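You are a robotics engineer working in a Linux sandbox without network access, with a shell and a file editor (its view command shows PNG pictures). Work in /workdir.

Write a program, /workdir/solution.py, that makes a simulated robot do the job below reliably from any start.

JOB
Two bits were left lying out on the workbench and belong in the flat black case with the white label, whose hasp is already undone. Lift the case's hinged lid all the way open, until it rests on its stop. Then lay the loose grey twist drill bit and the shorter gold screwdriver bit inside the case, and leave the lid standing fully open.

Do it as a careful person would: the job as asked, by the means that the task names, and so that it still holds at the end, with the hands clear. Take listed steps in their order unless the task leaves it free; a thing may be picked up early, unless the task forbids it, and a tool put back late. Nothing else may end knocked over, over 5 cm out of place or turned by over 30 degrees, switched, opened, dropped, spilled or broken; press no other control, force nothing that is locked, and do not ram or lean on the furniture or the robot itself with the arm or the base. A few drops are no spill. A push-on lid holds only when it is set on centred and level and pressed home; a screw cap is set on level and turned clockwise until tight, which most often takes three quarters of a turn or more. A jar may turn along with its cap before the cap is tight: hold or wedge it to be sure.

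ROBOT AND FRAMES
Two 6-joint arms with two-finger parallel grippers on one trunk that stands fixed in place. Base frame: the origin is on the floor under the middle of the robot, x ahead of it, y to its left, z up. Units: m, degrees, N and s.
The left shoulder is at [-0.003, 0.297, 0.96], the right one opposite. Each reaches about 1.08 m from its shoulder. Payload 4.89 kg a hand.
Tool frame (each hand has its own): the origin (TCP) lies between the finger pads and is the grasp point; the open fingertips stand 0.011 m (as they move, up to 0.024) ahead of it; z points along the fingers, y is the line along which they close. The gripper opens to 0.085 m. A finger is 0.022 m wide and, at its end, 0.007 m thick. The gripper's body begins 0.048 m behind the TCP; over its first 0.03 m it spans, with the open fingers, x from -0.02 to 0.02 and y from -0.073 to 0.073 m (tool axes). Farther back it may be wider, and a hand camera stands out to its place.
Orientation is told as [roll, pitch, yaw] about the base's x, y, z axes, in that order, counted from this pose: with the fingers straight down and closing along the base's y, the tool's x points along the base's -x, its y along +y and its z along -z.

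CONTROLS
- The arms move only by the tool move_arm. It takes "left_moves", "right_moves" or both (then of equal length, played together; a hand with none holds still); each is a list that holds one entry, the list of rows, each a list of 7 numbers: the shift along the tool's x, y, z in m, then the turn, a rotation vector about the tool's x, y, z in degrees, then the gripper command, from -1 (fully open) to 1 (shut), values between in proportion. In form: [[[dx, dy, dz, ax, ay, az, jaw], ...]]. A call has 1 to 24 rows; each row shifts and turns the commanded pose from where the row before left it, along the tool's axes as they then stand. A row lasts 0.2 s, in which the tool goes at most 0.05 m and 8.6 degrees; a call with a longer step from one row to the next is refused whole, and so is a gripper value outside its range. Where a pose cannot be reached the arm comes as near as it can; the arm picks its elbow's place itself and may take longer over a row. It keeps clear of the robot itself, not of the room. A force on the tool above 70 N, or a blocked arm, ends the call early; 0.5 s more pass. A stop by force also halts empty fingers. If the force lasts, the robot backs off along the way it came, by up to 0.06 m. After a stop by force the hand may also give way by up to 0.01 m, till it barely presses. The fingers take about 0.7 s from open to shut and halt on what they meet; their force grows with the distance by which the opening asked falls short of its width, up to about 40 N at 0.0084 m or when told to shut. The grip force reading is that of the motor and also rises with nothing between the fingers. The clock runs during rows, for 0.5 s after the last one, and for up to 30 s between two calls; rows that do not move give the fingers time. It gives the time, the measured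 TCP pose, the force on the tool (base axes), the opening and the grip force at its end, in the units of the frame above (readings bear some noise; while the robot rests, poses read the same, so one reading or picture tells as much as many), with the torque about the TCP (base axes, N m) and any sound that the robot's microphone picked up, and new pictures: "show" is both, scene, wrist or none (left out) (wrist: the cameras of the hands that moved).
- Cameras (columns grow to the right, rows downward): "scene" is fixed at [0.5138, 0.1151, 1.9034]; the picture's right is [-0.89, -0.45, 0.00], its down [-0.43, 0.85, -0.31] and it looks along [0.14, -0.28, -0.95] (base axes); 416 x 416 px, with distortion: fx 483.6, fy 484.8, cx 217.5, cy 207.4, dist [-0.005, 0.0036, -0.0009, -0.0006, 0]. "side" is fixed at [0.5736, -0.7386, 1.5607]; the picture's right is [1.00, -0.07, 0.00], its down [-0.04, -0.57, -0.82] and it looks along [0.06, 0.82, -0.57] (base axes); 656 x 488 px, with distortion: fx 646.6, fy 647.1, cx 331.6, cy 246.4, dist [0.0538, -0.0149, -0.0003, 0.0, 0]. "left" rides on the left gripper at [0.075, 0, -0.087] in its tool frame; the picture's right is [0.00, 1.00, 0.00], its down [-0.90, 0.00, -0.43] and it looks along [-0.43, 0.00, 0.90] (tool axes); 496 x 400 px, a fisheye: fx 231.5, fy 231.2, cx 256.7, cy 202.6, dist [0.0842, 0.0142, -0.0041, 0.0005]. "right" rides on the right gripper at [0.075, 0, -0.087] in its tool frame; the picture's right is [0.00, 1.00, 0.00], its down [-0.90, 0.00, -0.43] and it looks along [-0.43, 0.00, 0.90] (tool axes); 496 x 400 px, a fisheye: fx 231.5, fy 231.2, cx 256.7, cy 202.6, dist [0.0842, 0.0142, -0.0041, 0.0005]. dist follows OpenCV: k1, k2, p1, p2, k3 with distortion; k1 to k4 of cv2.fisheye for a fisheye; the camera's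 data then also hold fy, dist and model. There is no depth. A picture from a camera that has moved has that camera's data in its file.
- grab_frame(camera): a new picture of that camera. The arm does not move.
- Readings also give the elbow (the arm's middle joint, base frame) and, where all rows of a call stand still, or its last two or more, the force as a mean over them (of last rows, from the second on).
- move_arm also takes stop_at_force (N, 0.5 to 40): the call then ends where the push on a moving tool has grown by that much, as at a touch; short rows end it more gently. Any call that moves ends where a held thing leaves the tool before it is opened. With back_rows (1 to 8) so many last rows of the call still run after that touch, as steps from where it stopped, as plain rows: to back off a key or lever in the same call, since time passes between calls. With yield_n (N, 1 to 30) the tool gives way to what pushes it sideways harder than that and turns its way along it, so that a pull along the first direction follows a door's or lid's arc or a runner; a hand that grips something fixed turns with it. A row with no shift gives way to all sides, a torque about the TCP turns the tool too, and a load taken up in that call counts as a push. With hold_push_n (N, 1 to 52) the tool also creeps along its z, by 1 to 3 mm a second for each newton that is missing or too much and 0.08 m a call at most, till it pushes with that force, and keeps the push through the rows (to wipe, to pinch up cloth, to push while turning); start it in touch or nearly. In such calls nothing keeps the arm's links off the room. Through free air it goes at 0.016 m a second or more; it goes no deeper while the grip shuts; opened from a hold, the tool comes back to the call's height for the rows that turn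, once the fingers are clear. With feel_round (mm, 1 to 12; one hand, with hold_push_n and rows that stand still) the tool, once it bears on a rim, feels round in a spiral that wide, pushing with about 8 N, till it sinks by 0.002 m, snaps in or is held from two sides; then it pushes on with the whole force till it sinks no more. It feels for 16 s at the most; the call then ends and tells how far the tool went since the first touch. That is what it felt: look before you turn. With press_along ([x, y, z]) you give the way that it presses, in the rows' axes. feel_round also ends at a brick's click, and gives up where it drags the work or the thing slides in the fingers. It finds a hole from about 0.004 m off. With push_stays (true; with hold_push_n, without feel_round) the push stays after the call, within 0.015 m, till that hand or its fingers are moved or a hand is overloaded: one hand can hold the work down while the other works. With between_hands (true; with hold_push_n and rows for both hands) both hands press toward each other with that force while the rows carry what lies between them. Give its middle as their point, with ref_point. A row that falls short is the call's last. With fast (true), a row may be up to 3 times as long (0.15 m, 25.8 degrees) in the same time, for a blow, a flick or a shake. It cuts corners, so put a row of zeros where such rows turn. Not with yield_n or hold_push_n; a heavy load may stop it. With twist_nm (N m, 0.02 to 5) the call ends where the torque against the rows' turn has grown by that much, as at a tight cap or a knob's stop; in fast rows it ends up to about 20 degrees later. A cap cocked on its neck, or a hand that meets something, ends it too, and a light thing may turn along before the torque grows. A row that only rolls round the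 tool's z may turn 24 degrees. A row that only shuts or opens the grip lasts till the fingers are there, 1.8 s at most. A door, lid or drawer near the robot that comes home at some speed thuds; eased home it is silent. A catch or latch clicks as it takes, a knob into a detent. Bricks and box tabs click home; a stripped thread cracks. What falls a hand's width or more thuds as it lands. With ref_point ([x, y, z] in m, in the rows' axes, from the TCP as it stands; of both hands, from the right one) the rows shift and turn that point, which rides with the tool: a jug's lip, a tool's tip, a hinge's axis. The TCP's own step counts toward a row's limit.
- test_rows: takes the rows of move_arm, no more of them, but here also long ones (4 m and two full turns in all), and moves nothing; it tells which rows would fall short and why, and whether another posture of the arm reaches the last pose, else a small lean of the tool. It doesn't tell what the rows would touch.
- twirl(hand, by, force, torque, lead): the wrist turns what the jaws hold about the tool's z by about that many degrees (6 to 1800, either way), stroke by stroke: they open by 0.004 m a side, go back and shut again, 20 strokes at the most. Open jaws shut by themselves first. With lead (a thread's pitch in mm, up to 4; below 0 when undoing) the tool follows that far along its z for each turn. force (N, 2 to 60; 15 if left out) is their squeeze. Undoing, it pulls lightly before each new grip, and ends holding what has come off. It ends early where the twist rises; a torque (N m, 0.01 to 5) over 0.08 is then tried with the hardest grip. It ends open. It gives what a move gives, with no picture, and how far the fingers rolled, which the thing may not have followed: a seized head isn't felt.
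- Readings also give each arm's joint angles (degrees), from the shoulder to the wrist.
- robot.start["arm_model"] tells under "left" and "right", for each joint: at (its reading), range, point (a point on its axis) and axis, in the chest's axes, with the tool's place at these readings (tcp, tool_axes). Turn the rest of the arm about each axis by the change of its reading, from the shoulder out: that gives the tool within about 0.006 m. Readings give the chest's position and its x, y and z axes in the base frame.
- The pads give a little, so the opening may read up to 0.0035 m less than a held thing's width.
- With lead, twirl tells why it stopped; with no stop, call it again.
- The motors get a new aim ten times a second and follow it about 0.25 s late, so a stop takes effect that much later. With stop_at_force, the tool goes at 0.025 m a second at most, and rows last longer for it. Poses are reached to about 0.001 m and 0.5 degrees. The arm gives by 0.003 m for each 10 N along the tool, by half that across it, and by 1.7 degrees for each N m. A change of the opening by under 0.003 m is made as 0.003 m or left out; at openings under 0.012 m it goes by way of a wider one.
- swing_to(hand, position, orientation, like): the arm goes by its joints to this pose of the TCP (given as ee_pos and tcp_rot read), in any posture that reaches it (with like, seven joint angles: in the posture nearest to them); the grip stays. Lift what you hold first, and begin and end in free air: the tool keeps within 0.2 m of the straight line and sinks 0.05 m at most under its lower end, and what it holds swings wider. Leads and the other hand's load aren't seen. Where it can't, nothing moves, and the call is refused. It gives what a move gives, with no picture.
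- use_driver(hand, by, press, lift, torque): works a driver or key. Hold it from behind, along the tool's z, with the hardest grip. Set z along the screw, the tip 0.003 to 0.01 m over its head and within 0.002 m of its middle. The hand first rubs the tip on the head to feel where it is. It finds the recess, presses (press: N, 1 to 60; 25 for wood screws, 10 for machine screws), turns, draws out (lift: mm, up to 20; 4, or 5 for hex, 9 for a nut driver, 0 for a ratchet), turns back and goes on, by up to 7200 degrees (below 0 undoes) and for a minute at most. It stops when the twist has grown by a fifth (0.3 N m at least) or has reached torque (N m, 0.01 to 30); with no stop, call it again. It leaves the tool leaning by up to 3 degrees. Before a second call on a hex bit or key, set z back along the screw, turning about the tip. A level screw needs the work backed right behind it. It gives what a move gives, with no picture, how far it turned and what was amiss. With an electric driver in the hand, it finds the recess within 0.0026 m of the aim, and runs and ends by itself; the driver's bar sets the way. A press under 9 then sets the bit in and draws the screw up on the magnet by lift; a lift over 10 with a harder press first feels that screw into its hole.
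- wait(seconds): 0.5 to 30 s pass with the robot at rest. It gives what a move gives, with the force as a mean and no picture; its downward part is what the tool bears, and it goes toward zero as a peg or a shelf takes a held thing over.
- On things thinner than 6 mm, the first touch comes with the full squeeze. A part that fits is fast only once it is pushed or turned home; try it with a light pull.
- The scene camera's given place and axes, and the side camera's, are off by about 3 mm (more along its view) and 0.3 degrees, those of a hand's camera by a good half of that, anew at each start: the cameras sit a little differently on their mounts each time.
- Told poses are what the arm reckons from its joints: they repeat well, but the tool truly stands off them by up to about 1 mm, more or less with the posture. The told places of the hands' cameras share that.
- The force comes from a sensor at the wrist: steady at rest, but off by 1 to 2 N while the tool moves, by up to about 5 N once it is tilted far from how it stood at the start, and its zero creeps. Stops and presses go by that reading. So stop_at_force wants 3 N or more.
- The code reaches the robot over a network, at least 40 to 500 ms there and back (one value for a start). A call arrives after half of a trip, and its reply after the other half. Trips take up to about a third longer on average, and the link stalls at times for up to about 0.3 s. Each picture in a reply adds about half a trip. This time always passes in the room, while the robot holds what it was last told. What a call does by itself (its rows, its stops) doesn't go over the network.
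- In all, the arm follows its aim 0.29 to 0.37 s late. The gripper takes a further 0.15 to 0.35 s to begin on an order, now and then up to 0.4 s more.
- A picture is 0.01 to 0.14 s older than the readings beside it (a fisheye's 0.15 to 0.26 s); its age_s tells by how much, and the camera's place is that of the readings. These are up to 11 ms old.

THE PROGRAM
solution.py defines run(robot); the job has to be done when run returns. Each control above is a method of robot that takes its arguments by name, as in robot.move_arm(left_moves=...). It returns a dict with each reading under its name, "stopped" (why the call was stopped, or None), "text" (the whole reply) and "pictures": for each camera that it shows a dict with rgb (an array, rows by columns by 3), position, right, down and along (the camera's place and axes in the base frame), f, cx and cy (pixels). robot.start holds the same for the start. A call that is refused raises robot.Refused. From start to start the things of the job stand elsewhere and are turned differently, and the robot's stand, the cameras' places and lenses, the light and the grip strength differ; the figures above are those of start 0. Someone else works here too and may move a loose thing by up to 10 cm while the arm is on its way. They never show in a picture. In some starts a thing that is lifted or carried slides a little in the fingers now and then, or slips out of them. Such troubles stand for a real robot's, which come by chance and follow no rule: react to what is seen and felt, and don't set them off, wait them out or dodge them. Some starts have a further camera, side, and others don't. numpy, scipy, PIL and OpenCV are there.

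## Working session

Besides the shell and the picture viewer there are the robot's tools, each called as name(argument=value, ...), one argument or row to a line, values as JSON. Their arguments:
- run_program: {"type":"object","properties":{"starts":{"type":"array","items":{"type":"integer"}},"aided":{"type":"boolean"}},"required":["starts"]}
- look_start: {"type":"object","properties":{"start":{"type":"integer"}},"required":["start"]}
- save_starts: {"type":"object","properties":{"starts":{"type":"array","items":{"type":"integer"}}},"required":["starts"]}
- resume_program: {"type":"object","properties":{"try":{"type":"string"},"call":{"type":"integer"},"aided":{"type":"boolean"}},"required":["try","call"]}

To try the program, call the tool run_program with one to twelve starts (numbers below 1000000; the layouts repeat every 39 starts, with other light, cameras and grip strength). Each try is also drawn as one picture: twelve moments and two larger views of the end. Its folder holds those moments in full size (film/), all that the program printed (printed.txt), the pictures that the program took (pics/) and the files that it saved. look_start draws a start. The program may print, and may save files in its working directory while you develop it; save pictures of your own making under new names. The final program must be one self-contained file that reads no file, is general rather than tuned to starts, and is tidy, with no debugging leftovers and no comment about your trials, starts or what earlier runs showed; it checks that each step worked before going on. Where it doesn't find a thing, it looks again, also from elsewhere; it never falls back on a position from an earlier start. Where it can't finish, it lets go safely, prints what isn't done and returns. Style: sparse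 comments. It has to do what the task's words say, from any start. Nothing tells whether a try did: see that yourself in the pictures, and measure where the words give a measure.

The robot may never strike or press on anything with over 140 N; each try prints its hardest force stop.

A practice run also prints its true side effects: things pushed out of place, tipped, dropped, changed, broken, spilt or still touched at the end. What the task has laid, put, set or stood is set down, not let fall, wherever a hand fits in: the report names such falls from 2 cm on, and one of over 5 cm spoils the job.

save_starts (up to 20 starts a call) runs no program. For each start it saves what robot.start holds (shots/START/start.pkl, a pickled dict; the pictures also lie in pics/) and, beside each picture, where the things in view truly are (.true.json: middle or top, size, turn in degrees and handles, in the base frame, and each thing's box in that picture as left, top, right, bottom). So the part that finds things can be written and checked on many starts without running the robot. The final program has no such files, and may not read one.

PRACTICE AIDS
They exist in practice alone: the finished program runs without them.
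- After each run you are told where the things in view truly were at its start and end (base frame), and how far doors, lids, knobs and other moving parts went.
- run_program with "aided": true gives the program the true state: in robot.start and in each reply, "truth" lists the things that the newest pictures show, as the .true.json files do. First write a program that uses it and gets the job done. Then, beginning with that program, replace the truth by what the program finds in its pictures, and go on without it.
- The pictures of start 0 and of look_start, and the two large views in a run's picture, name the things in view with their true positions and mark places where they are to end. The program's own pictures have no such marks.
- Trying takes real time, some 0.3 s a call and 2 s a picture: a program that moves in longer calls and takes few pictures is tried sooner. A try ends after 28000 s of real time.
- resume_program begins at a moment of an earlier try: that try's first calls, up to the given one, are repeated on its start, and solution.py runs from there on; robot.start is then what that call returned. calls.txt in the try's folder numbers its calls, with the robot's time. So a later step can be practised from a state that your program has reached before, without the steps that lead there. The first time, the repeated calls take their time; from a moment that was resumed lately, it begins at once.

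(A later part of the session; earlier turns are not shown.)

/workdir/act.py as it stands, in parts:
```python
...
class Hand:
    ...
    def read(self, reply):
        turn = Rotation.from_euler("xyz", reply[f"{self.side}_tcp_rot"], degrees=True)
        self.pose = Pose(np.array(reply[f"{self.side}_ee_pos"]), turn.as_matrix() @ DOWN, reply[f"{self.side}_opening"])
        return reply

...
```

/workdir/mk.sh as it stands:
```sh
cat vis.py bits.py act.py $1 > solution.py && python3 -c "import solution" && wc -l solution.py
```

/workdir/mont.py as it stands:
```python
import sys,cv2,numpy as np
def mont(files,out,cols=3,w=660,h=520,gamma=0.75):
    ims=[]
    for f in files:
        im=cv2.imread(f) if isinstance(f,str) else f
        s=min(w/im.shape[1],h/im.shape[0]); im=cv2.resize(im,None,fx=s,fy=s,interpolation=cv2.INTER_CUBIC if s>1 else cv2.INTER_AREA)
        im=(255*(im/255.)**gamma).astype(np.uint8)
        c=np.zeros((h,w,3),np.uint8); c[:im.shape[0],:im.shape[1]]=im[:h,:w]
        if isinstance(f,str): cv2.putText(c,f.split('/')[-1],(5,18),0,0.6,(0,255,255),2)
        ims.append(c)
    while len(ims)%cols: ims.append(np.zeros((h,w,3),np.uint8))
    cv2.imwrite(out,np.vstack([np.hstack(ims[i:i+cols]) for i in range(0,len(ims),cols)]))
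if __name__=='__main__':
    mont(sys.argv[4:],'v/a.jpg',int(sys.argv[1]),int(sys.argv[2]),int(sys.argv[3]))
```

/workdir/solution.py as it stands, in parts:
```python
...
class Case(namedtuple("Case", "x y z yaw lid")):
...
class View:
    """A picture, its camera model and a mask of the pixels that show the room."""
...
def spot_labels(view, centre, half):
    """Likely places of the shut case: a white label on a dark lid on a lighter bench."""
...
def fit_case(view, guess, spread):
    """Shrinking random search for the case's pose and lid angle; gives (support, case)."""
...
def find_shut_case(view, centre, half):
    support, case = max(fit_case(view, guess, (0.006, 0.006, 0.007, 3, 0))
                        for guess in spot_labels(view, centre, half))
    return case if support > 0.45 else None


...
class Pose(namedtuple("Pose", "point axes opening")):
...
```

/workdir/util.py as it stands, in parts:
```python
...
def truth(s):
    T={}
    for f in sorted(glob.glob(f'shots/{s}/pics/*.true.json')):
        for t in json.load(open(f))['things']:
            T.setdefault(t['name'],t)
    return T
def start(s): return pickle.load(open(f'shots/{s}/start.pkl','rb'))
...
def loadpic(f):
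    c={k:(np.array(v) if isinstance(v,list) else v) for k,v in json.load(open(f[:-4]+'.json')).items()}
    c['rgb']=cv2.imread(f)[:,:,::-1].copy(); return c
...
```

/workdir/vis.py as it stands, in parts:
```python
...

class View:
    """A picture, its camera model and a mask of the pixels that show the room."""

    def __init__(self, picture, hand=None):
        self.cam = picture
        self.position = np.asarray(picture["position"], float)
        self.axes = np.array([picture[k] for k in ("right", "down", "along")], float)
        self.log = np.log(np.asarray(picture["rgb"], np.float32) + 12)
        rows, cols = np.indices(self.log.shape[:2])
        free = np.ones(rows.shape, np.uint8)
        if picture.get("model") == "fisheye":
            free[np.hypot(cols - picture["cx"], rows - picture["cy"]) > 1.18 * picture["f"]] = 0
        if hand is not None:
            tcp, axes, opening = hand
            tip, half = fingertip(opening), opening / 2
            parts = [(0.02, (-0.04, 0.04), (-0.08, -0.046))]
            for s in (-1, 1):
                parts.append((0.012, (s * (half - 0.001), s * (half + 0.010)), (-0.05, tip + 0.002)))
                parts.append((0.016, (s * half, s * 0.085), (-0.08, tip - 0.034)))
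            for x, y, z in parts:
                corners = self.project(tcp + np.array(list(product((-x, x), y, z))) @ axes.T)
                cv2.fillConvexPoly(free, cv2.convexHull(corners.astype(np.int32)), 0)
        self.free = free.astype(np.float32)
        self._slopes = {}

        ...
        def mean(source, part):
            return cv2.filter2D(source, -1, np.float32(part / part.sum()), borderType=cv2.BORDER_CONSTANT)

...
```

```bash
cd /workdir && cat > expo.py <<'E'
import sys,glob,numpy as np
from util import *
S=sorted(int(p.split('/')[1]) for p in glob.glob('shots/*'))
if len(sys.argv)>1: S=[s for s in S if s>=int(sys.argv[1])]
for s in S:
    P=start(s)['pictures']; o=f'{s:4d}'
    for n in('right','left','scene','side'):
        if n in P:
            a=np.asarray(P[n]['rgb']).astype(float)
            h,w=a.shape[:2]; c=a[h//5:h*3//5,w//4:w*3//4]
            o+=f' {n[:2]} med{np.median(c):4.0f} sat{(c>=250).mean():.2f} rb{np.log((c[...,0].mean()+1)/(c[...,2].mean()+1)):5.2f}|'
    print(o)
E
python3 expo.py
```

```text
   0 ri med 107 sat0.00 rb 0.09| le med 111 sat0.00 rb 0.16| sc med 124 sat0.02 rb-0.18| si med 108 sat0.00 rb 0.18|
   1 ri med 131 sat0.00 rb 0.13| le med 167 sat0.07 rb 0.08| sc med 131 sat0.01 rb-0.15| si med  64 sat0.01 rb 0.10|
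   2 ri med 120 sat0.00 rb 0.04| le med 105 sat0.00 rb 0.16| sc med  82 sat0.00 rb-0.01| si med  74 sat0.00 rb 0.14|
   3 ri med 108 sat0.00 rb 0.12| le med 145 sat0.01 rb 0.25| sc med  77 sat0.00 rb 0.09| si med  87 sat0.00 rb 0.09|
   4 ri med 124 sat0.00 rb 0.13| le med 153 sat0.02 rb 0.20| sc med 159 sat0.04 rb-0.14| si med  69 sat0.00 rb 0.18|
   5 ri med  97 sat0.00 rb 0.12| le med 113 sat0.00 rb 0.19| sc med  96 sat0.00 rb 0.03| si med  68 sat0.00 rb-0.01|
   6 ri med 143 sat0.01 rb 0.01| le med 147 sat0.00 rb 0.12| sc med 105 sat0.00 rb 0.07| si med  79 sat0.01 rb 0.11|
   7 ri med  95 sat0.00 rb 0.13| le med 113 sat0.00 rb 0.17| sc med  60 sat0.00 rb-0.06| si med  73 sat0.00 rb 0.20|
   8 ri med  86 sat0.00 rb 0.29| le med  95 sat0.00 rb 0.21| sc med  53 sat0.00 rb 0.15| si med  83 sat0.00 rb 0.12|
   9 ri med 112 sat0.00 rb 0.12| le med 139 sat0.00 rb 0.17| sc med 116 sat0.02 rb-0.22| si med  59 sat0.00 rb 0.08|
  10 ri med 119 sat0.00 rb 0.19| le med 145 sat0.00 rb 0.26| sc med  72 sat0.00 rb 0.08| si med  94 sat0.00 rb 0.22|
  11 ri med 126 sat0.00 rb 0.06| le med 138 sat0.00 rb 0.10| sc med 119 sat0.00 rb 0.18| si med 114 sat0.07 rb 0.13|
  12 ri med  88 sat0.00 rb 0.12| le med 124 sat0.00 rb 0.17| sc med 111 sat0.00 rb 0.06| si med  59 sat0.00 rb 0.12|
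  13 ri med 134 sat0.00 rb 0.14| le med 126 sat0.00 rb 0.18| sc med  66 sat0.00 rb 0.11| si med  94 sat0.00 rb 0.07|
  14 ri med 122 sat0.00 rb 0.15| le med 103 sat0.00 rb 0.30| sc med 126 sat0.01 rb-0.10| si med  82 sat0.00 rb 0.20|
  15 ri med 137 sat0.03 rb-0.02| le med 176 sat0.09 rb 0.15| sc med  68 sat0.01 rb 0.05| si med 107 sat0.00 rb 0.12|
  16 ri med 115 sat0.00 rb 0.12| le med 117 sat0.00 rb 0.13| sc med 120 sat0.00 rb-0.09| si med 104 sat0.02 rb 0.12|
  17 ri med 130 sat0.00 rb 0.15| le med 127 sat0.01 rb 0.24| sc med  95 sat0.00 rb 0.18| si med  58 sat0.00 rb 0.14|
  18 ri med  87 sat0.00 rb 0.25| le med 110 sat0.00 rb 0.22| sc med  48 sat0.00 rb 0.15| si med  66 sat0.00 rb 0.10|
  19 ri med 109 sat0.00 rb 0.03| le med 106 sat0.00 rb 0.32| sc med  58 sat0.00 rb 0.12| si med  70 sat0.00 rb 0.25|
  20 ri med 117 sat0.00 rb 0.11| le med 119 sat0.00 rb 0.24| sc med 149 sat0.04 rb-0.07| si med 110 sat0.02 rb 0.07|
  21 ri med  73 sat0.00 rb 0.25| le med 104 sat0.00 rb 0.18| sc med 101 sat0.00 rb 0.05| si med  78 sat0.00 rb 0.09|
  22 ri med 110 sat0.00 rb 0.22| le med 144 sat0.00 rb 0.15| sc med 147 sat0.02 rb 0.05| si med  57 sat0.00 rb 0.14|
  23 ri med 103 sat0.00 rb 0.15| le med 130 sat0.00 rb 0.18| sc med  68 sat0.00 rb 0.17| si med  74 sat0.00 rb 0.12|
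  24 ri med 121 sat0.02 rb 0.27| le med 119 sat0.00 rb 0.19| sc med  73 sat0.00 rb 0.20| si med  90 sat0.00 rb 0.11|
  25 ri med  99 sat0.00 rb 0.17| le med 128 sat0.00 rb 0.20| sc med 112 sat0.01 rb 0.02| si med  73 sat0.00 rb 0.26|
  26 ri med  97 sat0.00 rb 0.13| le med 135 sat0.00 rb 0.20| sc med 132 sat0.01 rb 0.04| si med  71 sat0.00 rb 0.21|
  27 ri med 110 sat0.00 rb 0.10| le med 108 sat0.00 rb 0.08| sc med  69 sat0.00 rb 0.22| si med  79 sat0.00 rb 0.10|
  28 ri med  86 sat0.00 rb 0.14| le med 101 sat0.00 rb 0.18| sc med  62 sat0.00 rb 0.03| si med  79 sat0.01 rb 0.13|
  29 ri med 104 sat0.00 rb 0.14| le med 119 sat0.00 rb 0.08| sc med 145 sat0.01 rb-0.04| si med  59 sat0.01 rb 0.04|
  30 ri med 110 sat0.00 rb 0.24| le med 115 sat0.00 rb 0.28| sc med  96 sat0.01 rb 0.11| si med  79 sat0.02 rb 0.09|
  31 ri med 111 sat0.00 rb 0.17| le med 142 sat0.01 rb 0.10| sc med 119 sat0.00 rb 0.06| si med 104 sat0.00 rb 0.12|
  32 ri med  97 sat0.00 rb 0.22| le med 127 sat0.00 rb 0.20| sc med  74 sat0.00 rb 0.13| si med  59 sat0.00 rb 0.22|
  33 ri med 105 sat0.00 rb 0.09| le med 108 sat0.00 rb 0.16| sc med  73 sat0.00 rb 0.01| si med  86 sat0.01 rb 0.04|
  34 ri med  89 sat0.00 rb 0.16| le med 130 sat0.00 rb 0.18| sc med  66 sat0.00 rb 0.08| si med  51 sat0.00 rb 0.16|
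  35 ri med 112 sat0.00 rb 0.12| le med 111 sat0.00 rb 0.17| sc med 130 sat0.01 rb-0.05| si med  71 sat0.00 rb 0.13|
  36 ri med 119 sat0.00 rb 0.10| le med 120 sat0.00 rb 0.23| sc med 122 sat0.00 rb-0.01| si med  80 sat0.00 rb 0.14|
  37 ri med 137 sat0.00 rb 0.15| le med 176 sat0.09 rb 0.20| sc med 142 sat0.01 rb 0.03| si med  84 sat0.03 rb 0.16|
  38 ri med 102 sat0.00 rb 0.07| le med 163 sat0.07 rb 0.17| sc med  74 sat0.00 rb 0.03| si med  74 sat0.01 rb 0.02|
  39 ri med  97 sat0.00 rb 0.11| le med  91 sat0.00 rb 0.23| sc med 101 sat0.00 rb-0.04| si med  62 sat0.00 rb 0.10|
 101 ri med 217 sat0.41 rb 0.12| le med 142 sat0.00 rb 0.19| sc med 167 sat0.01 rb-0.04| si med  78 sat0.02 rb-0.07|
 200 ri med 114 sat0.00 rb 0.07| le med 128 sat0.00 rb 0.18| sc med  91 sat0.00 rb 0.12| si med  63 sat0.00 rb 0.09|
 201 ri med 147 sat0.02 rb-0.09| le med 181 sat0.12 rb 0.19| sc med  53 sat0.02 rb 0.12| si med  83 sat0.00 rb 0.22|
 202 ri med 116 sat0.00 rb 0.17| le med 161 sat0.06 rb 0.12| sc med 137 sat0.03 rb 0.22| si med 111 sat0.01 rb 0.11|
 203 ri med  98 sat0.00 rb 0.28| le med 135 sat0.01 rb 0.29| sc med  73 sat0.01 rb 0.19| si med 111 sat0.02 rb 0.11|
 204 ri med  95 sat0.00 rb 0.08| le med 109 sat0.00 rb 0.21| sc med  88 sat0.00 rb-0.09| si med  65 sat0.00 rb 0.25|
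 205 ri med  81 sat0.00 rb 0.17| le med 136 sat0.01 rb 0.17| sc med 132 sat0.00 rb-0.04| si med  60 sat0.00 rb 0.22|
 206 ri med 111 sat0.00 rb 0.10| le med 119 sat0.00 rb 0.20| sc med 124 sat0.00 rb 0.10| si med  71 sat0.01 rb 0.07|
 207 ri med  91 sat0.00 rb 0.12| le med 117 sat0.00 rb 0.18| sc med  82 sat0.00 rb 0.10| si med 114 sat0.02 rb 0.11|
 208 ri med 117 sat0.00 rb 0.01| le med 130 sat0.00 rb 0.14| sc med 119 sat0.00 rb 0.04| si med  73 sat0.00 rb 0.07|
 209 ri med 123 sat0.00 rb 0.09| le med 191 sat0.25 rb 0.07| sc med  90 sat0.01 rb 0.01| si med 102 sat0.04 rb 0.20|
 210 ri med 137 sat0.00 rb 0.19| le med 143 sat0.00 rb 0.20| sc med  75 sat0.02 rb 0.16| si med  93 sat0.01 rb 0.08|
 211 ri med 112 sat0.00 rb 0.04| le med 112 sat0.00 rb 0.25| sc med  73 sat0.00 rb 0.12| si med 124 sat0.02 rb-0.14|
 212 ri med  83 sat0.00 rb 0.13| le med 108 sat0.00 rb 0.18| sc med 102 sat0.00 rb-0.01| si med  94 sat0.01 rb 0.14|
 213 ri med 164 sat0.10 rb 0.14| le med 163 sat0.07 rb 0.12| sc med 175 sat0.04 rb-0.05| si med  56 sat0.00 rb 0.08|
 214 ri med  93 sat0.00 rb 0.23| le med 121 sat0.01 rb 0.19| sc med 159 sat0.01 rb-0.07| si med 132 sat0.00 rb-0.00|
 215 ri med 106 sat0.00 rb 0.06| le med 114 sat0.00 rb 0.18| sc med  89 sat0.00 rb 0.16| si med 104 sat0.00 rb-0.10|
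 216 ri med 113 sat0.00 rb 0.09| le med 128 sat0.00 rb 0.20| sc med  75 sat0.00 rb 0.05| si med 136 sat0.02 rb-0.13|
 217 ri med 113 sat0.00 rb 0.19| le med 133 sat0.00 rb 0.10| sc med 129 sat0.02 rb-0.16| si med  58 sat0.00 rb 0.19|
 218 ri med 115 sat0.00 rb 0.06| le med 104 sat0.00 rb 0.22| sc med  75 sat0.00 rb-0.01| si med  88 sat0.00 rb 0.07|
```

```bash
cd /workdir && python3 mont.py 3 496 400 runs/020_start101/pics/000_right.png runs/020_start101/pics/000_left.png runs/020_start101/pics/004_right.png runs/020_start101/pics/006_right.png runs/020_start101/pics/009_right.png runs/020_start101/pics/011_right.png
```

```text
(no output)
```

View /workdir/v/a.jpg

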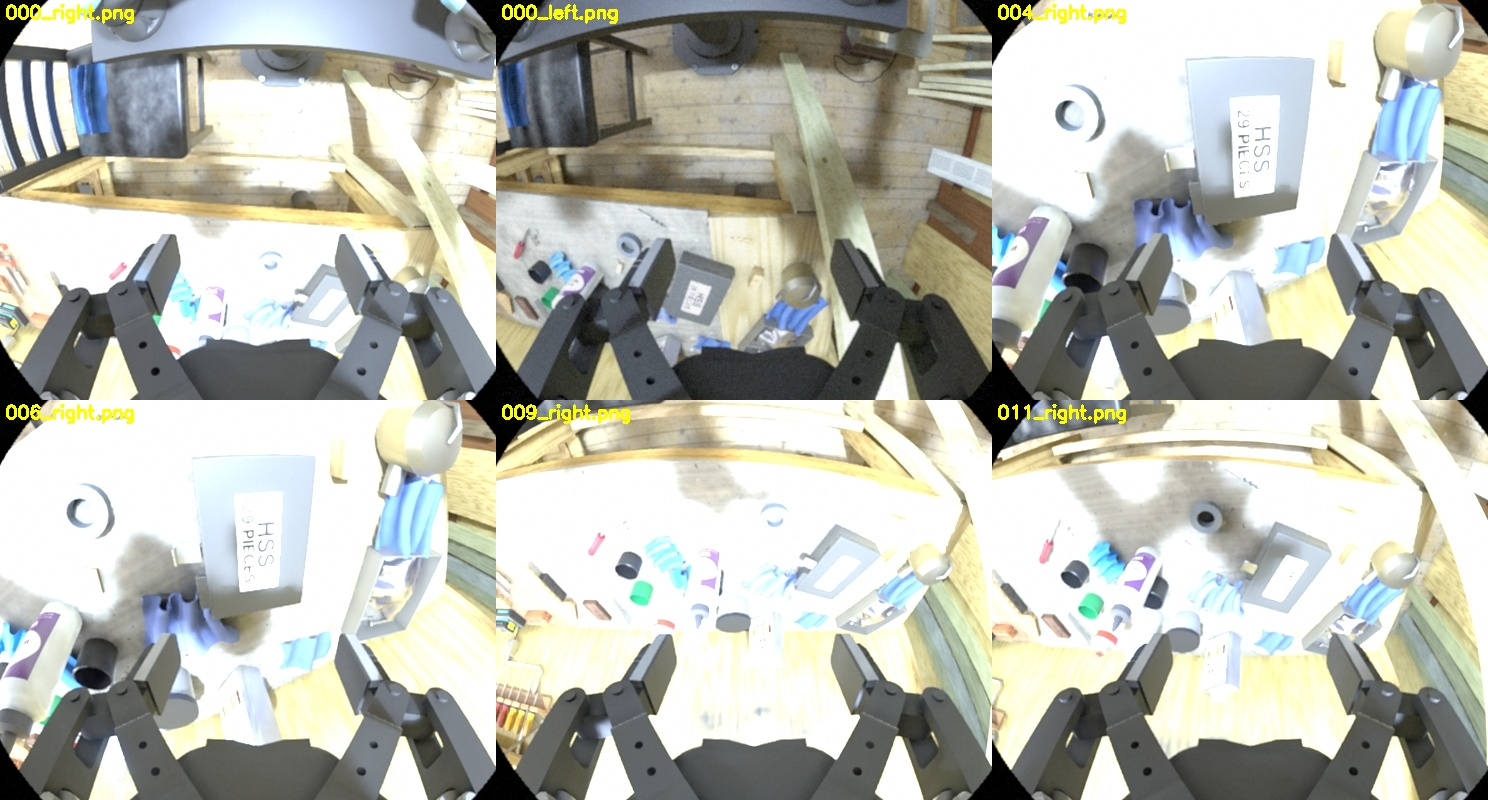

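```bash
cd /workdir && cat > t101.py <<'E'
import numpy as np, solution as S
from util import *
from solution import *
T=truth(101); print({k:(np.round(v['centre'],3).tolist(),v.get('turn')) for k,v in T.items() if 'centre' in v and ('bit' in k or 'case' in k)})
P=start(101)['pictures']
for n in('side','scene'):
    print(n,S.find_shut_case(View(P[n]),np.array([.75,0,.9]),.5))
c0=S.find_shut_case(View(P['side']),np.array([.75,0,.9]),.5)
for k in('004','006','009','011','014'):
    p=loadpic(f'runs/020_start101/pics/{k}_right.png')
    axes=np.array([p['right'],p['down'],p['along']]).T@np.linalg.inv(np.array([[0,1,0],[-.9,0,-.43],[-.43,0,.9]]).T)
    u,_,vt=np.linalg.svd(axes); axes=u@vt
    hand=Pose(p['position']-axes@[.075,0,-.087],axes,.085)
    v=View(p,hand)
    for g in spot_labels(v,np.array(c0[:3]),.2):
        s,c=fit_case(v,g,(0.006,0.006,0.007,3,0)); print(k,np.round(g,3),round(s,3),np.round(c,3))
    s,c=fit_case(v,c0,(0.006,0.006,0.007,3,0)); print(k,'from side',round(s,3),np.round(c,3))
E
python3 t101.py; cat runs/020_start101/printed.txt; cat runs/020_start101/calls.txt | cut -c1-150
```

```text
{'drill bit case lid': ([0.805, 0.054, 0.945], None), 'drill bit': ([0.6, -0.031, 0.904], None), 'driver bit': ([0.655, 0.174, 0.902], None)}
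side Case(x=np.float64(0.8061079469535185), y=np.float64(0.05517497858038957), z=np.float64(0.9006589139834402), yaw=np.float64(-21.864633994305848), lid=np.float64(7.353277178169096e-08))
scene Case(x=np.float64(0.8073253409840391), y=np.float64(0.05613589630975217), z=np.float64(0.9132780159969152), yaw=np.float64(-22.65083697045701), lid=np.float64(1.44853378401668e-07))
004 [  0.806   0.059   0.901 -24.      0.   ] 0.441 [  0.803   0.056   0.9   -22.045   0.   ]
004 [ 9.50e-01  1.10e-02  9.01e-01 -1.80e+01  0.00e+00] 0.13 [ 9.6600e-01  2.0000e-03  8.8600e-01 -2.0729e+01  0.0000e+00]
004 [  0.954  -0.069   0.901 -48.      0.   ] 0.154 [  0.906  -0.077   0.904 -47.837   0.   ]
004 from side 0.441 [  0.803   0.056   0.9   -22.049   0.   ]
006 [ 9.50e-01  1.50e-02  9.01e-01 -1.80e+01  0.00e+00] 0.116 [ 9.7200e-01  6.0000e-03  8.8100e-01 -1.8034e+01  0.0000e+00]
006 [ 0.734 -0.109  0.901  0.     0.   ] 0.094 [ 0.706 -0.109  0.92  13.095  0.   ]
006 [  0.806   0.059   0.901 -24.      0.   ] 0.343 [  0.803   0.057   0.9   -22.132   0.   ]
006 from side 0.343 [  0.803   0.057   0.9   -22.128   0.   ]
009 [  0.798   0.055   0.901 -24.      0.   ] 0.3 [  0.816   0.062   0.883 -23.895   0.   ]
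009 [ 0.75  -0.085  0.901 84.     0.   ] 0.031 [ 0.74  -0.083  0.904 82.248  0.   ]
009 [ 6.42e-01  8.70e-02  9.01e-01 -9.00e+01  0.00e+00] 0.169 [  0.64    0.121   0.875 -95.442   0.   ]
009 from side 0.3 [  0.816   0.062   0.883 -23.876   0.   ]
011 [  0.802   0.055   0.901 -24.      0.   ] 0.338 [  0.808   0.057   0.892 -22.402   0.   ]
011 [ 0.734 -0.109  0.901  0.     0.   ] 0.106 [ 0.726 -0.098  0.893 -0.001  0.   ]
011 [ 6.42e-01  2.30e-02  9.01e-01 -9.00e+01  0.00e+00] 0.267 [ 6.2700e-01  2.7000e-02  9.1800e-01 -9.5126e+01  0.0000e+00]
011 from side 0.338 [  0.808   0.057   0.892 -22.417   0.   ]
014 [  0.798   0.055   0.901 -24.      0.   ] 0.366 [  0.811   0.067   0.887 -23.522   0.   ]
014 [ 0.734 -0.109  0.901  6.     0.   ] 0.078 [ 0.75  -0.087  0.886 -3.303  0.   ]
014 [ 0.938  0.199  0.901 30.     0.   ] 0.144 [ 0.952  0.205  0.914 40.084  0.   ]
014 from side 0.366 [  0.811   0.067   0.887 -23.607   0.   ]
Stopped: the case was not found
Not done: open the lid; lay the drill bit in the case; lay the screwdriver bit in the case; leave the lid fully open
1 1.6 s move_arm
2 5.9 s move_arm
3 6.1 s grab_frame
4 8.7 s move_arm
5 8.9 s grab_frame
6 12.4 s move_arm
7 12.6 s grab_frame
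8 15.3 s move_arm
9 15.6 s grab_frame
10 19.2 s move_arm
11 19.4 s grab_frame
12 23.4 s move_arm
```

```bash
cd /workdir && cat > t101b.py <<'E'
import numpy as np, solution as S,glob
from util import *
from solution import *
def handof(p,w=.085):
    axes=np.array([p['right'],p['down'],p['along']]).T@np.linalg.inv(np.array([[0,1,0],[-.9,0,-.43],[-.43,0,.9]]).T)
    u,_,vt=np.linalg.svd(axes); axes=u@vt
    return Pose(p['position']-axes@[.075,0,-.087],axes,w)
c0=Case(.805,.055,.9,-22,0)
for k in('000','004','006','009','011','014'):
    p=loadpic(f'runs/020_start101/pics/{k}_right.png'); a=p['rgb'].astype(np.float32)
    print(k,'gripper',a[360:395,200:300].mean((0,1)).round(),'hist',np.histogram(a[...,1],[200,210,220,230,240,245,250,253,255,256])[0])
    if k=='000': continue
    o=''
    for name,f in (('plain',lambda a:np.log(a+12)),('l300',lambda a:np.log(a+12)-np.log(300-a)),('l.5',lambda a:np.log(a+12)-.5*np.log(300-a)),('l400',lambda a:np.log(a+12)-np.log(400-a)),('x2',lambda a:2*np.log(a+12))):
        v=View(p,handof(p)); v.log=f(a)
        r=sorted([fit_case(v,g,(0.006,0.006,0.007,3,0)) for g in spot_labels(v,np.array(c0[:3]),.2)],reverse=True)
        o+=f' {name} {r[0][0]:.2f}/{r[1][0]:.2f} {np.round(r[0][1][:3],3)}'
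    print(o)
E
python3 t101b.py
```

```text
000 gripper [56. 59. 60.] hist [ 4677  4741  4904  4369  2080  2275  1964 17504 50038]
004 gripper [58. 59. 53.] hist [ 7899  7616  5993  4757  2067  2014  1619 21513 61411]
 plain 0.44/0.15 [0.803 0.056 0.9  ] l300 0.70/0.24 [0.803 0.056 0.9  ] l.5 0.62/0.21 [0.803 0.056 0.9  ] l400 0.60/0.21 [0.803 0.056 0.9  ] x2 0.59/0.21 [0.803 0.056 0.9  ]
006 gripper [65. 65. 59.] hist [ 3552  4312  7637  6906  3120  3140  2014 24470 67884]
 plain 0.15/0.14 [ 0.941 -0.059  0.883] l300 0.63/0.22 [0.803 0.057 0.9  ] l.5 0.54/0.20 [0.803 0.057 0.9  ] l400 0.51/0.19 [0.803 0.057 0.9  ] x2 0.49/0.22 [0.803 0.057 0.9  ]
009 gripper [60. 63. 63.] hist [ 3568  3855  4677  5431  2213  2472  2681 28267 76956]
 plain 0.30/0.18 [0.816 0.062 0.883] l300 0.58/0.21 [0.818 0.063 0.882] l.5 0.49/0.20 [0.818 0.063 0.882] l400 0.46/0.18 [0.819 0.064 0.881] x2 0.43/0.22 [0.819 0.064 0.881]
011 gripper [51. 52. 47.] hist [ 5008  5098  4352  4052  2043  2181  1984 23322 65776]
 plain 0.34/0.27 [0.808 0.057 0.892] l300 0.55/0.40 [0.808 0.057 0.892] l.5 0.47/0.35 [0.808 0.057 0.893] l400 0.47/0.34 [0.808 0.057 0.892] x2 0.46/0.35 [0.809 0.058 0.89 ]
014 gripper [56. 58. 59.] hist [ 4167  4559  3719  3876  2183  2543  2556 28132 77025]
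 plain 0.37/0.14 [0.811 0.067 0.887] l300 0.62/0.32 [0.814 0.069 0.885] l.5 0.54/0.26 [0.812 0.069 0.886] l400 0.52/0.26 [0.814 0.071 0.884] x2 0.50/0.24 [0.814 0.071 0.883]
```

```bash
cd /workdir && cat > expo2.py <<'E'
import glob,cv2,numpy as np
best={}
for d in sorted(glob.glob('runs/0*_start*')):
    s=int(d.split('start')[1]); F=sorted(glob.glob(d+'/pics/*_right.png'))
    if len(F)>4: best[s]=F
for s,F in sorted(best.items()):
    v=[(cv2.imread(f)>250).mean() for f in F[1:12]]; m=[np.median(cv2.imread(f)[:250,100:400]) for f in F[1:12]]
    print(s,F[0].split('/')[1][:3],f'burnt {np.median(v):.2f} max {np.max(v):.2f} med {np.median(m):.0f}',end=' | ')
E
python3 expo2.py
```

```text
0 016 burnt 0.00 max 0.01 med 118 | 1 017 burnt 0.00 max 0.02 med 133 | 2 018 burnt 0.00 max 0.01 med 113 | 3 017 burnt 0.00 max 0.02 med 128 | 4 011 burnt 0.02 max 0.09 med 145 | 5 011 burnt 0.00 max 0.00 med 99 | 6 011 burnt 0.00 max 0.02 med 137 | 7 017 burnt 0.00 max 0.00 med 122 | 8 016 burnt 0.00 max 0.02 med 122 | 9 017 burnt 0.00 max 0.01 med 111 | 10 017 burnt 0.00 max 0.01 med 126 | 11 018 burnt 0.00 max 0.05 med 147 | 12 019 burnt 0.00 max 0.00 med 107 | 13 018 burnt 0.00 max 0.03 med 130 | 14 015 burnt 0.00 max 0.00 med 104 | 15 014 burnt 0.00 max 0.03 med 141 | 16 013 burnt 0.00 max 0.02 med 121 | 17 013 burnt 0.00 max 0.02 med 137 | 18 013 burnt 0.00 max 0.01 med 120 | 19 013 burnt 0.00 max 0.01 med 128 | 20 011 burnt 0.01 max 0.02 med 140 | 21 013 burnt 0.00 max 0.02 med 117 | 22 013 burnt 0.00 max 0.02 med 120 | 23 014 burnt 0.00 max 0.01 med 121 | 24 013 burnt 0.00 max 0.04 med 127 | 25 011 burnt 0.00 max 0.00 med 108 | 26 013 burnt 0.00 max 0.00 med 91 | 27 013 burnt 0.00 max 0.01 med 108 | 28 013 burnt 0.00 max 0.02 med 125 | 29 018 burnt 0.01 max 0.01 med 133 | 30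 018 burnt 0.03 max 0.10 med 162 | 31 019 burnt 0.00 max 0.00 med 120 | 32 019 burnt 0.00 max 0.02 med 133 | 33 019 burnt 0.00 max 0.01 med 116 | 34 019 burnt 0.00 max 0.01 med 111 | 35 010 burnt 0.00 max 0.01 med 92 | 36 019 burnt 0.00 max 0.01 med 116 | 37 020 burnt 0.05 max 0.11 med 159 | 38 020 burnt 0.00 max 0.01 med 129 | 44 008 burnt 0.01 max 0.05 med 118 | 45 008 burnt 0.00 max 0.00 med 102 | 47 008 burnt 0.00 max 0.02 med 109 | 50 008 burnt 0.00 max 0.00 med 105 | 53 008 burnt 0.00 max 0.01 med 104 | 56 008 burnt 0.03 max 0.07 med 127 | 60 008 burnt 0.00 max 0.01 med 98 | 63 008 burnt 0.00 max 0.02 med 98 | 66 008 burnt 0.00 max 0.01 med 104 | 70 008 burnt 0.00 max 0.02 med 125 | 100 020 burnt 0.02 max 0.07 med 152 | 101 020 burnt 0.45 max 0.49 med 254 | 102 020 burnt 0.10 max 0.14 med 148 | 103 020 burnt 0.00 max 0.07 med 138 | 104 020 burnt 0.00 max 0.00 med 106 | 105 020 burnt 0.01 max 0.03 med 146 | 106 020 burnt 0.01 max 0.06 med 143 | 107 020 burnt 0.00 max 0.01 med 122 | 
```

save_starts(
  starts=[219,220,221,222,223,224,225,226,227,228,229,230,231,232,233,234,235,236,237,238],
)

```text
shots/219: start.pkl, pics/000_scene.true.json, pics/000_right.true.json, pics/000_left.true.json, pics/000_side.true.json
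shots/220: start.pkl, pics/000_scene.true.json, pics/000_right.true.json, pics/000_left.true.json, pics/000_side.true.json
shots/221: start.pkl, pics/000_scene.true.json, pics/000_right.true.json, pics/000_left.true.json, pics/000_side.true.json
shots/222: start.pkl, pics/000_scene.true.json, pics/000_right.true.json, pics/000_left.true.json, pics/000_side.true.json
shots/223: start.pkl, pics/000_scene.true.json, pics/000_right.true.json, pics/000_left.true.json, pics/000_side.true.json
shots/224: start.pkl, pics/000_scene.true.json, pics/000_right.true.json, pics/000_left.true.json, pics/000_side.true.json
shots/225: start.pkl, pics/000_scene.true.json, pics/000_right.true.json, pics/000_left.true.json, pics/000_side.true.json
shots/226: start.pkl, pics/000_scene.true.json, pics/000_right.true.json, pics/000_left.true.json, pics/000_side.true.json
shots/227: start.pkl, pics/000_scene.true.json, pics/000_right.true.json, pics/000_left.true.json, pics/000_side.true.json
shots/228: start.pkl, pics/000_scene.true.json, pics/000_right.true.json, pics/000_left.true.json, pics/000_side.true.json
shots/229: start.pkl, pics/000_scene.true.json, pics/000_right.true.json, pics/000_left.true.json, pics/000_side.true.json
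shots/230: start.pkl, pics/000_scene.true.json, pics/000_right.true.json, pics/000_left.true.json, pics/000_side.true.json
shots/231: start.pkl, pics/000_scene.true.json, pics/000_right.true.json, pics/000_left.true.json, pics/000_side.true.json
shots/232: start.pkl, pics/000_scene.true.json, pics/000_right.true.json, pics/000_left.true.json, pics/000_side.true.json
shots/233: start.pkl, pics/000_scene.true.json, pics/000_right.true.json, pics/000_left.true.json, pics/000_side.true.json
shots/234: start.pkl, pics/000_scene.true.json, pics/000_right.true.json, pics/000_left.true.json, pics/000_side.true.json
shots/235: start.pkl, pics/000_scene.true.json, pics/000_right.true.json, pics/000_left.true.json, pics/000_side.true.json
shots/236: start.pkl, pics/000_scene.true.json, pics/000_right.true.json, pics/000_left.true.json, pics/000_side.true.json
shots/237: start.pkl, pics/000_scene.true.json, pics/000_right.true.json, pics/000_left.true.json, pics/000_side.true.json
shots/238: start.pkl, pics/000_scene.true.json, pics/000_right.true.json, pics/000_left.true.json, pics/000_side.true.json
```

save_starts(
  starts=[239,240,241,242,243,244,245,246,247,248,249,250,251,252,253,254,255,256,257,258],
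)

```text
shots/239: start.pkl, pics/000_scene.true.json, pics/000_right.true.json, pics/000_left.true.json, pics/000_side.true.json
shots/240: start.pkl, pics/000_scene.true.json, pics/000_right.true.json, pics/000_left.true.json, pics/000_side.true.json
shots/241: start.pkl, pics/000_scene.true.json, pics/000_right.true.json, pics/000_left.true.json, pics/000_side.true.json
shots/242: start.pkl, pics/000_scene.true.json, pics/000_right.true.json, pics/000_left.true.json, pics/000_side.true.json
shots/243: start.pkl, pics/000_scene.true.json, pics/000_right.true.json, pics/000_left.true.json, pics/000_side.true.json
shots/244: start.pkl, pics/000_scene.true.json, pics/000_right.true.json, pics/000_left.true.json, pics/000_side.true.json
shots/245: start.pkl, pics/000_scene.true.json, pics/000_right.true.json, pics/000_left.true.json, pics/000_side.true.json
shots/246: start.pkl, pics/000_scene.true.json, pics/000_right.true.json, pics/000_left.true.json, pics/000_side.true.json
shots/247: start.pkl, pics/000_scene.true.json, pics/000_right.true.json, pics/000_left.true.json, pics/000_side.true.json
shots/248: start.pkl, pics/000_scene.true.json, pics/000_right.true.json, pics/000_left.true.json, pics/000_side.true.json
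shots/249: start.pkl, pics/000_scene.true.json, pics/000_right.true.json, pics/000_left.true.json, pics/000_side.true.json
shots/250: start.pkl, pics/000_scene.true.json, pics/000_right.true.json, pics/000_left.true.json, pics/000_side.true.json
shots/251: start.pkl, pics/000_scene.true.json, pics/000_right.true.json, pics/000_left.true.json, pics/000_side.true.json
shots/252: start.pkl, pics/000_scene.true.json, pics/000_right.true.json, pics/000_left.true.json, pics/000_side.true.json
shots/253: start.pkl, pics/000_scene.true.json, pics/000_right.true.json, pics/000_left.true.json, pics/000_side.true.json
shots/254: start.pkl, pics/000_scene.true.json, pics/000_right.true.json, pics/000_left.true.json, pics/000_side.true.json
shots/255: start.pkl, pics/000_scene.true.json, pics/000_right.true.json, pics/000_left.true.json, pics/000_side.true.json
shots/256: start.pkl, pics/000_scene.true.json, pics/000_right.true.json, pics/000_left.true.json, pics/000_side.true.json
shots/257: start.pkl, pics/000_scene.true.json, pics/000_right.true.json, pics/000_left.true.json, pics/000_side.true.json
shots/258: start.pkl, pics/000_scene.true.json, pics/000_right.true.json, pics/000_left.true.json, pics/000_side.true.json
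```

save_starts(
  starts=[259,260,261,262,263,264,265,266,267,268,269,270,271,272,273,274,275,276,277,278],
)

```text
shots/259: start.pkl, pics/000_scene.true.json, pics/000_right.true.json, pics/000_left.true.json, pics/000_side.true.json
shots/260: start.pkl, pics/000_scene.true.json, pics/000_right.true.json, pics/000_left.true.json, pics/000_side.true.json
shots/261: start.pkl, pics/000_scene.true.json, pics/000_right.true.json, pics/000_left.true.json, pics/000_side.true.json
shots/262: start.pkl, pics/000_scene.true.json, pics/000_right.true.json, pics/000_left.true.json, pics/000_side.true.json
shots/263: start.pkl, pics/000_scene.true.json, pics/000_right.true.json, pics/000_left.true.json, pics/000_side.true.json
shots/264: start.pkl, pics/000_scene.true.json, pics/000_right.true.json, pics/000_left.true.json, pics/000_side.true.json
shots/265: start.pkl, pics/000_scene.true.json, pics/000_right.true.json, pics/000_left.true.json, pics/000_side.true.json
shots/266: start.pkl, pics/000_scene.true.json, pics/000_right.true.json, pics/000_left.true.json, pics/000_side.true.json
shots/267: start.pkl, pics/000_scene.true.json, pics/000_right.true.json, pics/000_left.true.json, pics/000_side.true.json
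shots/268: start.pkl, pics/000_scene.true.json, pics/000_right.true.json, pics/000_left.true.json, pics/000_side.true.json
shots/269: start.pkl, pics/000_scene.true.json, pics/000_right.true.json, pics/000_left.true.json, pics/000_side.true.json
shots/270: start.pkl, pics/000_scene.true.json, pics/000_right.true.json, pics/000_left.true.json, pics/000_side.true.json
shots/271: start.pkl, pics/000_scene.true.json, pics/000_right.true.json, pics/000_left.true.json, pics/000_side.true.json
shots/272: start.pkl, pics/000_scene.true.json, pics/000_right.true.json, pics/000_left.true.json, pics/000_side.true.json
shots/273: start.pkl, pics/000_scene.true.json, pics/000_right.true.json, pics/000_left.true.json, pics/000_side.true.json
shots/274: start.pkl, pics/000_scene.true.json, pics/000_right.true.json, pics/000_left.true.json, pics/000_side.true.json
shots/275: start.pkl, pics/000_scene.true.json, pics/000_right.true.json, pics/000_left.true.json, pics/000_side.true.json
shots/276: start.pkl, pics/000_scene.true.json, pics/000_right.true.json, pics/000_left.true.json, pics/000_side.true.json
shots/277: start.pkl, pics/000_scene.true.json, pics/000_right.true.json, pics/000_left.true.json, pics/000_side.true.json
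shots/278: start.pkl, pics/000_scene.true.json, pics/000_right.true.json, pics/000_left.true.json, pics/000_side.true.json
```

save_starts(
  starts=[279,280,281,282,283,284,285,286,287,288,289,290,291,292,293,294,295,296,297,298],
)

```text
shots/279: start.pkl, pics/000_scene.true.json, pics/000_right.true.json, pics/000_left.true.json, pics/000_side.true.json
shots/280: start.pkl, pics/000_scene.true.json, pics/000_right.true.json, pics/000_left.true.json, pics/000_side.true.json
shots/281: start.pkl, pics/000_scene.true.json, pics/000_right.true.json, pics/000_left.true.json, pics/000_side.true.json
shots/282: start.pkl, pics/000_scene.true.json, pics/000_right.true.json, pics/000_left.true.json, pics/000_side.true.json
shots/283: start.pkl, pics/000_scene.true.json, pics/000_right.true.json, pics/000_left.true.json, pics/000_side.true.json
shots/284: start.pkl, pics/000_scene.true.json, pics/000_right.true.json, pics/000_left.true.json, pics/000_side.true.json
shots/285: start.pkl, pics/000_scene.true.json, pics/000_right.true.json, pics/000_left.true.json, pics/000_side.true.json
shots/286: start.pkl, pics/000_scene.true.json, pics/000_right.true.json, pics/000_left.true.json, pics/000_side.true.json
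shots/287: start.pkl, pics/000_scene.true.json, pics/000_right.true.json, pics/000_left.true.json, pics/000_side.true.json
shots/288: start.pkl, pics/000_scene.true.json, pics/000_right.true.json, pics/000_left.true.json, pics/000_side.true.json
shots/289: start.pkl, pics/000_scene.true.json, pics/000_right.true.json, pics/000_left.true.json, pics/000_side.true.json
shots/290: start.pkl, pics/000_scene.true.json, pics/000_right.true.json, pics/000_left.true.json, pics/000_side.true.json
shots/291: start.pkl, pics/000_scene.true.json, pics/000_right.true.json, pics/000_left.true.json, pics/000_side.true.json
shots/292: start.pkl, pics/000_scene.true.json, pics/000_right.true.json, pics/000_left.true.json, pics/000_side.true.json
shots/293: start.pkl, pics/000_scene.true.json, pics/000_right.true.json, pics/000_left.true.json, pics/000_side.true.json
shots/294: start.pkl, pics/000_scene.true.json, pics/000_right.true.json, pics/000_left.true.json, pics/000_side.true.json
shots/295: start.pkl, pics/000_scene.true.json, pics/000_right.true.json, pics/000_left.true.json, pics/000_side.true.json
shots/296: start.pkl, pics/000_scene.true.json, pics/000_right.true.json, pics/000_left.true.json, pics/000_side.true.json
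shots/297: start.pkl, pics/000_scene.true.json, pics/000_right.true.json, pics/000_left.true.json, pics/000_side.true.json
shots/298: start.pkl, pics/000_scene.true.json, pics/000_right.true.json, pics/000_left.true.json, pics/000_side.true.json
```

save_starts(
  starts=[299,300,301,302,303,304,305,306,307,308,309,310,311,312,313,314,315,316,317,318],
)

```text
shots/299: start.pkl, pics/000_scene.true.json, pics/000_right.true.json, pics/000_left.true.json, pics/000_side.true.json
shots/300: start.pkl, pics/000_scene.true.json, pics/000_right.true.json, pics/000_left.true.json, pics/000_side.true.json
shots/301: start.pkl, pics/000_scene.true.json, pics/000_right.true.json, pics/000_left.true.json, pics/000_side.true.json
shots/302: start.pkl, pics/000_scene.true.json, pics/000_right.true.json, pics/000_left.true.json, pics/000_side.true.json
shots/303: start.pkl, pics/000_scene.true.json, pics/000_right.true.json, pics/000_left.true.json, pics/000_side.true.json
shots/304: start.pkl, pics/000_scene.true.json, pics/000_right.true.json, pics/000_left.true.json, pics/000_side.true.json
shots/305: start.pkl, pics/000_scene.true.json, pics/000_right.true.json, pics/000_left.true.json, pics/000_side.true.json
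shots/306: start.pkl, pics/000_scene.true.json, pics/000_right.true.json, pics/000_left.true.json, pics/000_side.true.json
shots/307: start.pkl, pics/000_scene.true.json, pics/000_right.true.json, pics/000_left.true.json, pics/000_side.true.json
shots/308: start.pkl, pics/000_scene.true.json, pics/000_right.true.json, pics/000_left.true.json, pics/000_side.true.json
shots/309: start.pkl, pics/000_scene.true.json, pics/000_right.true.json, pics/000_left.true.json, pics/000_side.true.json
shots/310: start.pkl, pics/000_scene.true.json, pics/000_right.true.json, pics/000_left.true.json, pics/000_side.true.json
shots/311: start.pkl, pics/000_scene.true.json, pics/000_right.true.json, pics/000_left.true.json, pics/000_side.true.json
shots/312: start.pkl, pics/000_scene.true.json, pics/000_right.true.json, pics/000_left.true.json, pics/000_side.true.json
shots/313: start.pkl, pics/000_scene.true.json, pics/000_right.true.json, pics/000_left.true.json, pics/000_side.true.json
shots/314: start.pkl, pics/000_scene.true.json, pics/000_right.true.json, pics/000_left.true.json, pics/000_side.true.json
shots/315: start.pkl, pics/000_scene.true.json, pics/000_right.true.json, pics/000_left.true.json, pics/000_side.true.json
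shots/316: start.pkl, pics/000_scene.true.json, pics/000_right.true.json, pics/000_left.true.json, pics/000_side.true.json
shots/317: start.pkl, pics/000_scene.true.json, pics/000_right.true.json, pics/000_left.true.json, pics/000_side.true.json
shots/318: start.pkl, pics/000_scene.true.json, pics/000_right.true.json, pics/000_left.true.json, pics/000_side.true.json
```

```bash
cd /workdir && cat > expo3.py <<'E'
import sys,glob,numpy as np,cv2
from util import *
S=sorted(int(p.split('/')[1]) for p in glob.glob('shots/*'))
R=[]
for s in S:
    P=start(s)['pictures']; a=np.asarray(P['right']['rgb']).astype(np.float32)
    g=a[360:395,200:300]; noise=(g-cv2.GaussianBlur(g,(0,0),2)).std()
    bench=a[230:330,190:320]
    R.append((s,g.mean(),noise,(a>250).mean(),np.median(bench),np.log(bench[...,0].mean()/bench[...,2].mean()),'side' in P,np.log(bench[...,1].mean()**2/bench[...,2].mean()/bench[...,0].mean())/2))
R=np.array(R)
for i,n in enumerate(['','gripper','noise','burnt','bench','rb','side','green']):
    if not n: continue
    o=np.argsort(R[:,i]); f=lambda I:' '.join(f'{int(R[j,0])}:{R[j,i]:.2f}' for j in I)
    print(n,'med %.2f'%np.median(R[:,i]),'| low',f(o[:6]),'| high',f(o[::-1][:9]))
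E
python3 expo3.py
cat > tcase_all.py <<'E'
import sys,glob,numpy as np
from multiprocessing import Pool
from util import *
from solution import *
def one(s):
    P=start(s)['pictures']; t=truth(s).get('drill bit case lid'); o=[s]
    for n in('side','scene'):
        c=find_shut_case(View(P[n]),np.array([.75,0,.9]),.5) if n in P else None
        o.append(None if c is None or t is None else round(float(np.hypot(c.x-t['centre'][0],c.y-t['centre'][1])),3))
    return o
if __name__=='__main__':
    cv2.setNumThreads(1)
    S=sorted(int(p.split('/')[1]) for p in glob.glob('shots/*'))
    R=Pool(2).map(one,[s for s in S if s>100])
    print(len(R),'bad:',[r for r in R if any(x is None or x>.015 for x in r[1:])])
E
time python3 tcase_all.py
```

```text
gripper med 21.20 | low 272:14.08 5:14.34 220:14.42 212:14.53 38:14.57 250:14.64 | high 101:58.16 268:35.45 4:31.29 318:31.22 286:30.05 15:29.28 289:28.96 295:28.79 291:28.73
noise med 1.26 | low 24:0.62 297:0.65 260:0.66 227:0.66 276:0.67 273:0.67 | high 277:10.08 4:5.39 208:5.02 23:4.52 300:2.47 241:2.36 252:2.34 275:2.29 280:2.26
burnt med 0.00 | low 3:0.00 5:0.00 12:0.00 18:0.00 21:0.00 26:0.00 | high 101:0.33 268:0.12 213:0.05 295:0.03 318:0.03 254:0.03 24:0.02 15:0.02 261:0.02
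bench med 153.00 | low 265:107.00 5:111.00 208:113.00 200:114.00 27:116.00 207:117.00 | high 101:255.00 268:235.00 254:216.00 213:206.00 291:203.00 266:201.00 203:200.00 283:196.00 226:195.00
rb med -0.16 | low 201:-0.35 299:-0.31 15:-0.29 2:-0.29 288:-0.29 308:-0.29 | high 240:0.00 203:0.00 266:-0.01 8:-0.01 316:-0.02 273:-0.02 270:-0.03 24:-0.03 101:-0.03
side med 1.00 | low 0:1.00 1:1.00 2:1.00 3:1.00 4:1.00 5:1.00 | high 318:1.00 317:1.00 316:1.00 315:1.00 314:1.00 313:1.00 312:1.00 311:1.00 310:1.00
green med -0.01 | low 213:-0.03 208:-0.03 302:-0.03 27:-0.03 266:-0.03 35:-0.03 | high 242:0.04 39:0.04 15:0.04 8:0.03 204:0.03 303:0.02 283:0.02 317:0.02 237:0.02
120 bad: [[203, 0.004, None], [219, 0.006, None], [243, 0.022, 0.003], [286, 0.006, None], [302, 0.018, 0.005], [307, 0.022, 0.004]]
real	1m32.632s
user	2m55.357s
sys	0m3.420s
```

```bash
cd /workdir && python3 mont.py 3 496 400 shots/277/pics/000_right.png shots/268/pics/000_right.png shots/208/pics/000_right.png shots/254/pics/000_right.png shots/201/pics/000_right.png shots/265/pics/000_right.png
```

```text
(no output)
```

View /workdir/v/a.jpg

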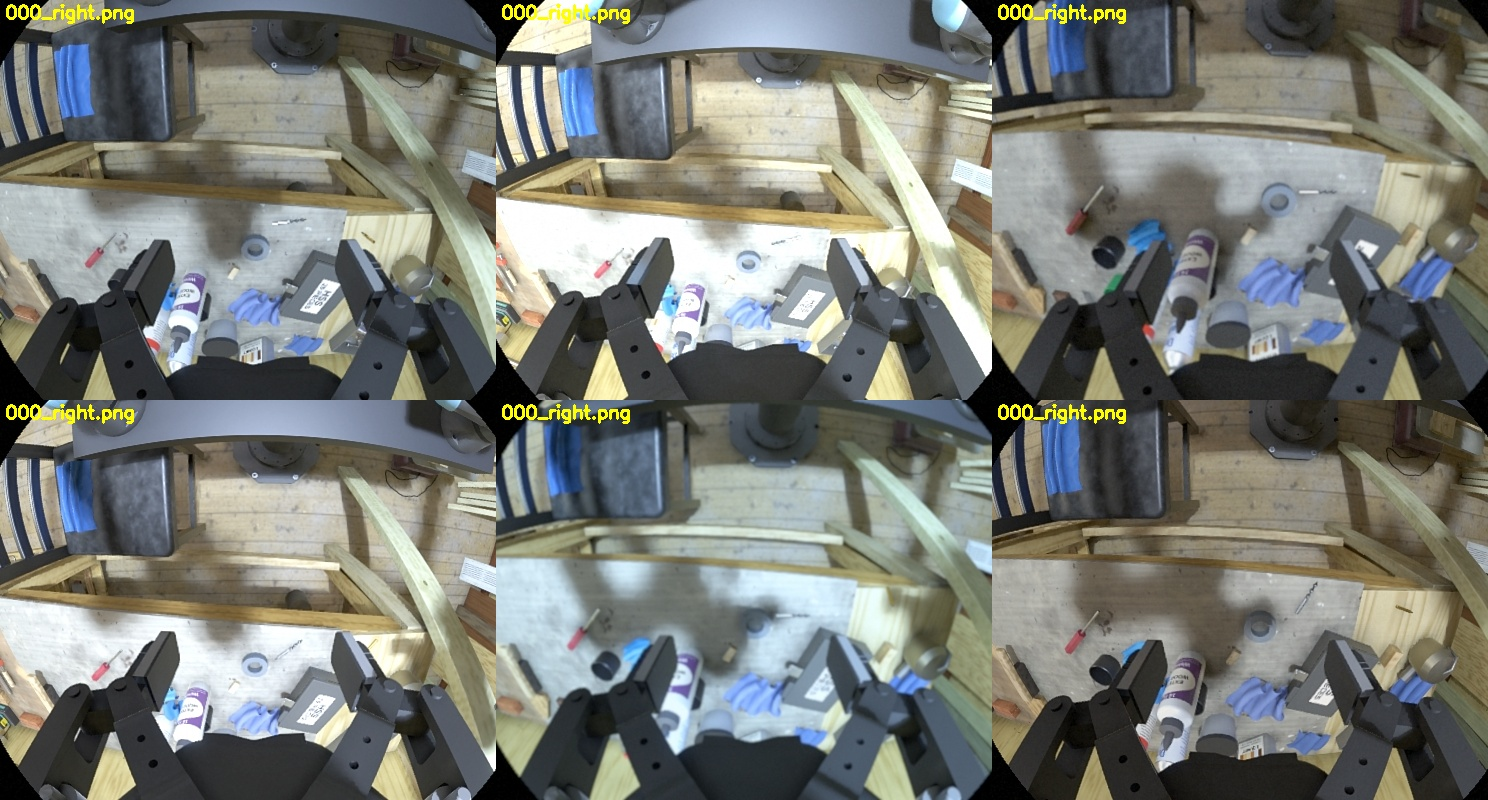

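```bash
cd /workdir && cp vis.py vis_v2.py && cp bits.py bits_v2.py && cp act.py act_v2.py && python3 - <<'E'
s=open('vis.py').read()
s=s.replace('''        self.log = np.log(np.asarray(picture["rgb"], np.float32) + 12)
''','''        self.log = log_tones(np.asarray(picture["rgb"], np.float32))
''')
s=s.replace('''class View:
''','''def log_tones(rgb):
    """Log colours; the more of the picture is burnt out, the more its light tones are spread."""
    burnt = min(float(np.mean(rgb > 250)) / 0.4, 1)
    return np.log(rgb + 12) - burnt * np.log(320 - rgb)


class View:
''')
open('vis.py','w').write(s)
E
sh mk.sh dev.py
cat > blur.py <<'E'
import glob,numpy as np,cv2
from util import *
R=[]
for s in sorted(int(p.split('/')[1]) for p in glob.glob('shots/*')):
    a=np.log(np.asarray(start(s)['pictures']['right']['rgb']).astype(np.float32).mean(2)+12)
    g=lambda b:np.percentile(np.hypot(*np.gradient(cv2.GaussianBlur(a,(0,0),b)))[240:400,60:440],99)
    R.append((g(.3)/g(3),s))
R.sort(); print([(round(float(a),2),s) for a,s in R[:20]],R[len(R)//2],R[-3:])
E
python3 blur.py
```

```text
777 solution.py
[(2.47, 17), (2.51, 9), (2.53, 201), (2.57, 301), (2.62, 217), (2.65, 317), (2.66, 291), (2.69, 15), (2.69, 290), (2.71, 215), (2.71, 224), (2.73, 304), (2.73, 245), (2.76, 271), (2.76, 283), (2.77, 270), (2.79, 205), (2.82, 253), (2.84, 208), (2.84, 221)] (np.float32(3.357563), 21) [(np.float32(4.365448), 230), (np.float32(4.4064965), 316), (np.float32(4.407574), 282)]
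```

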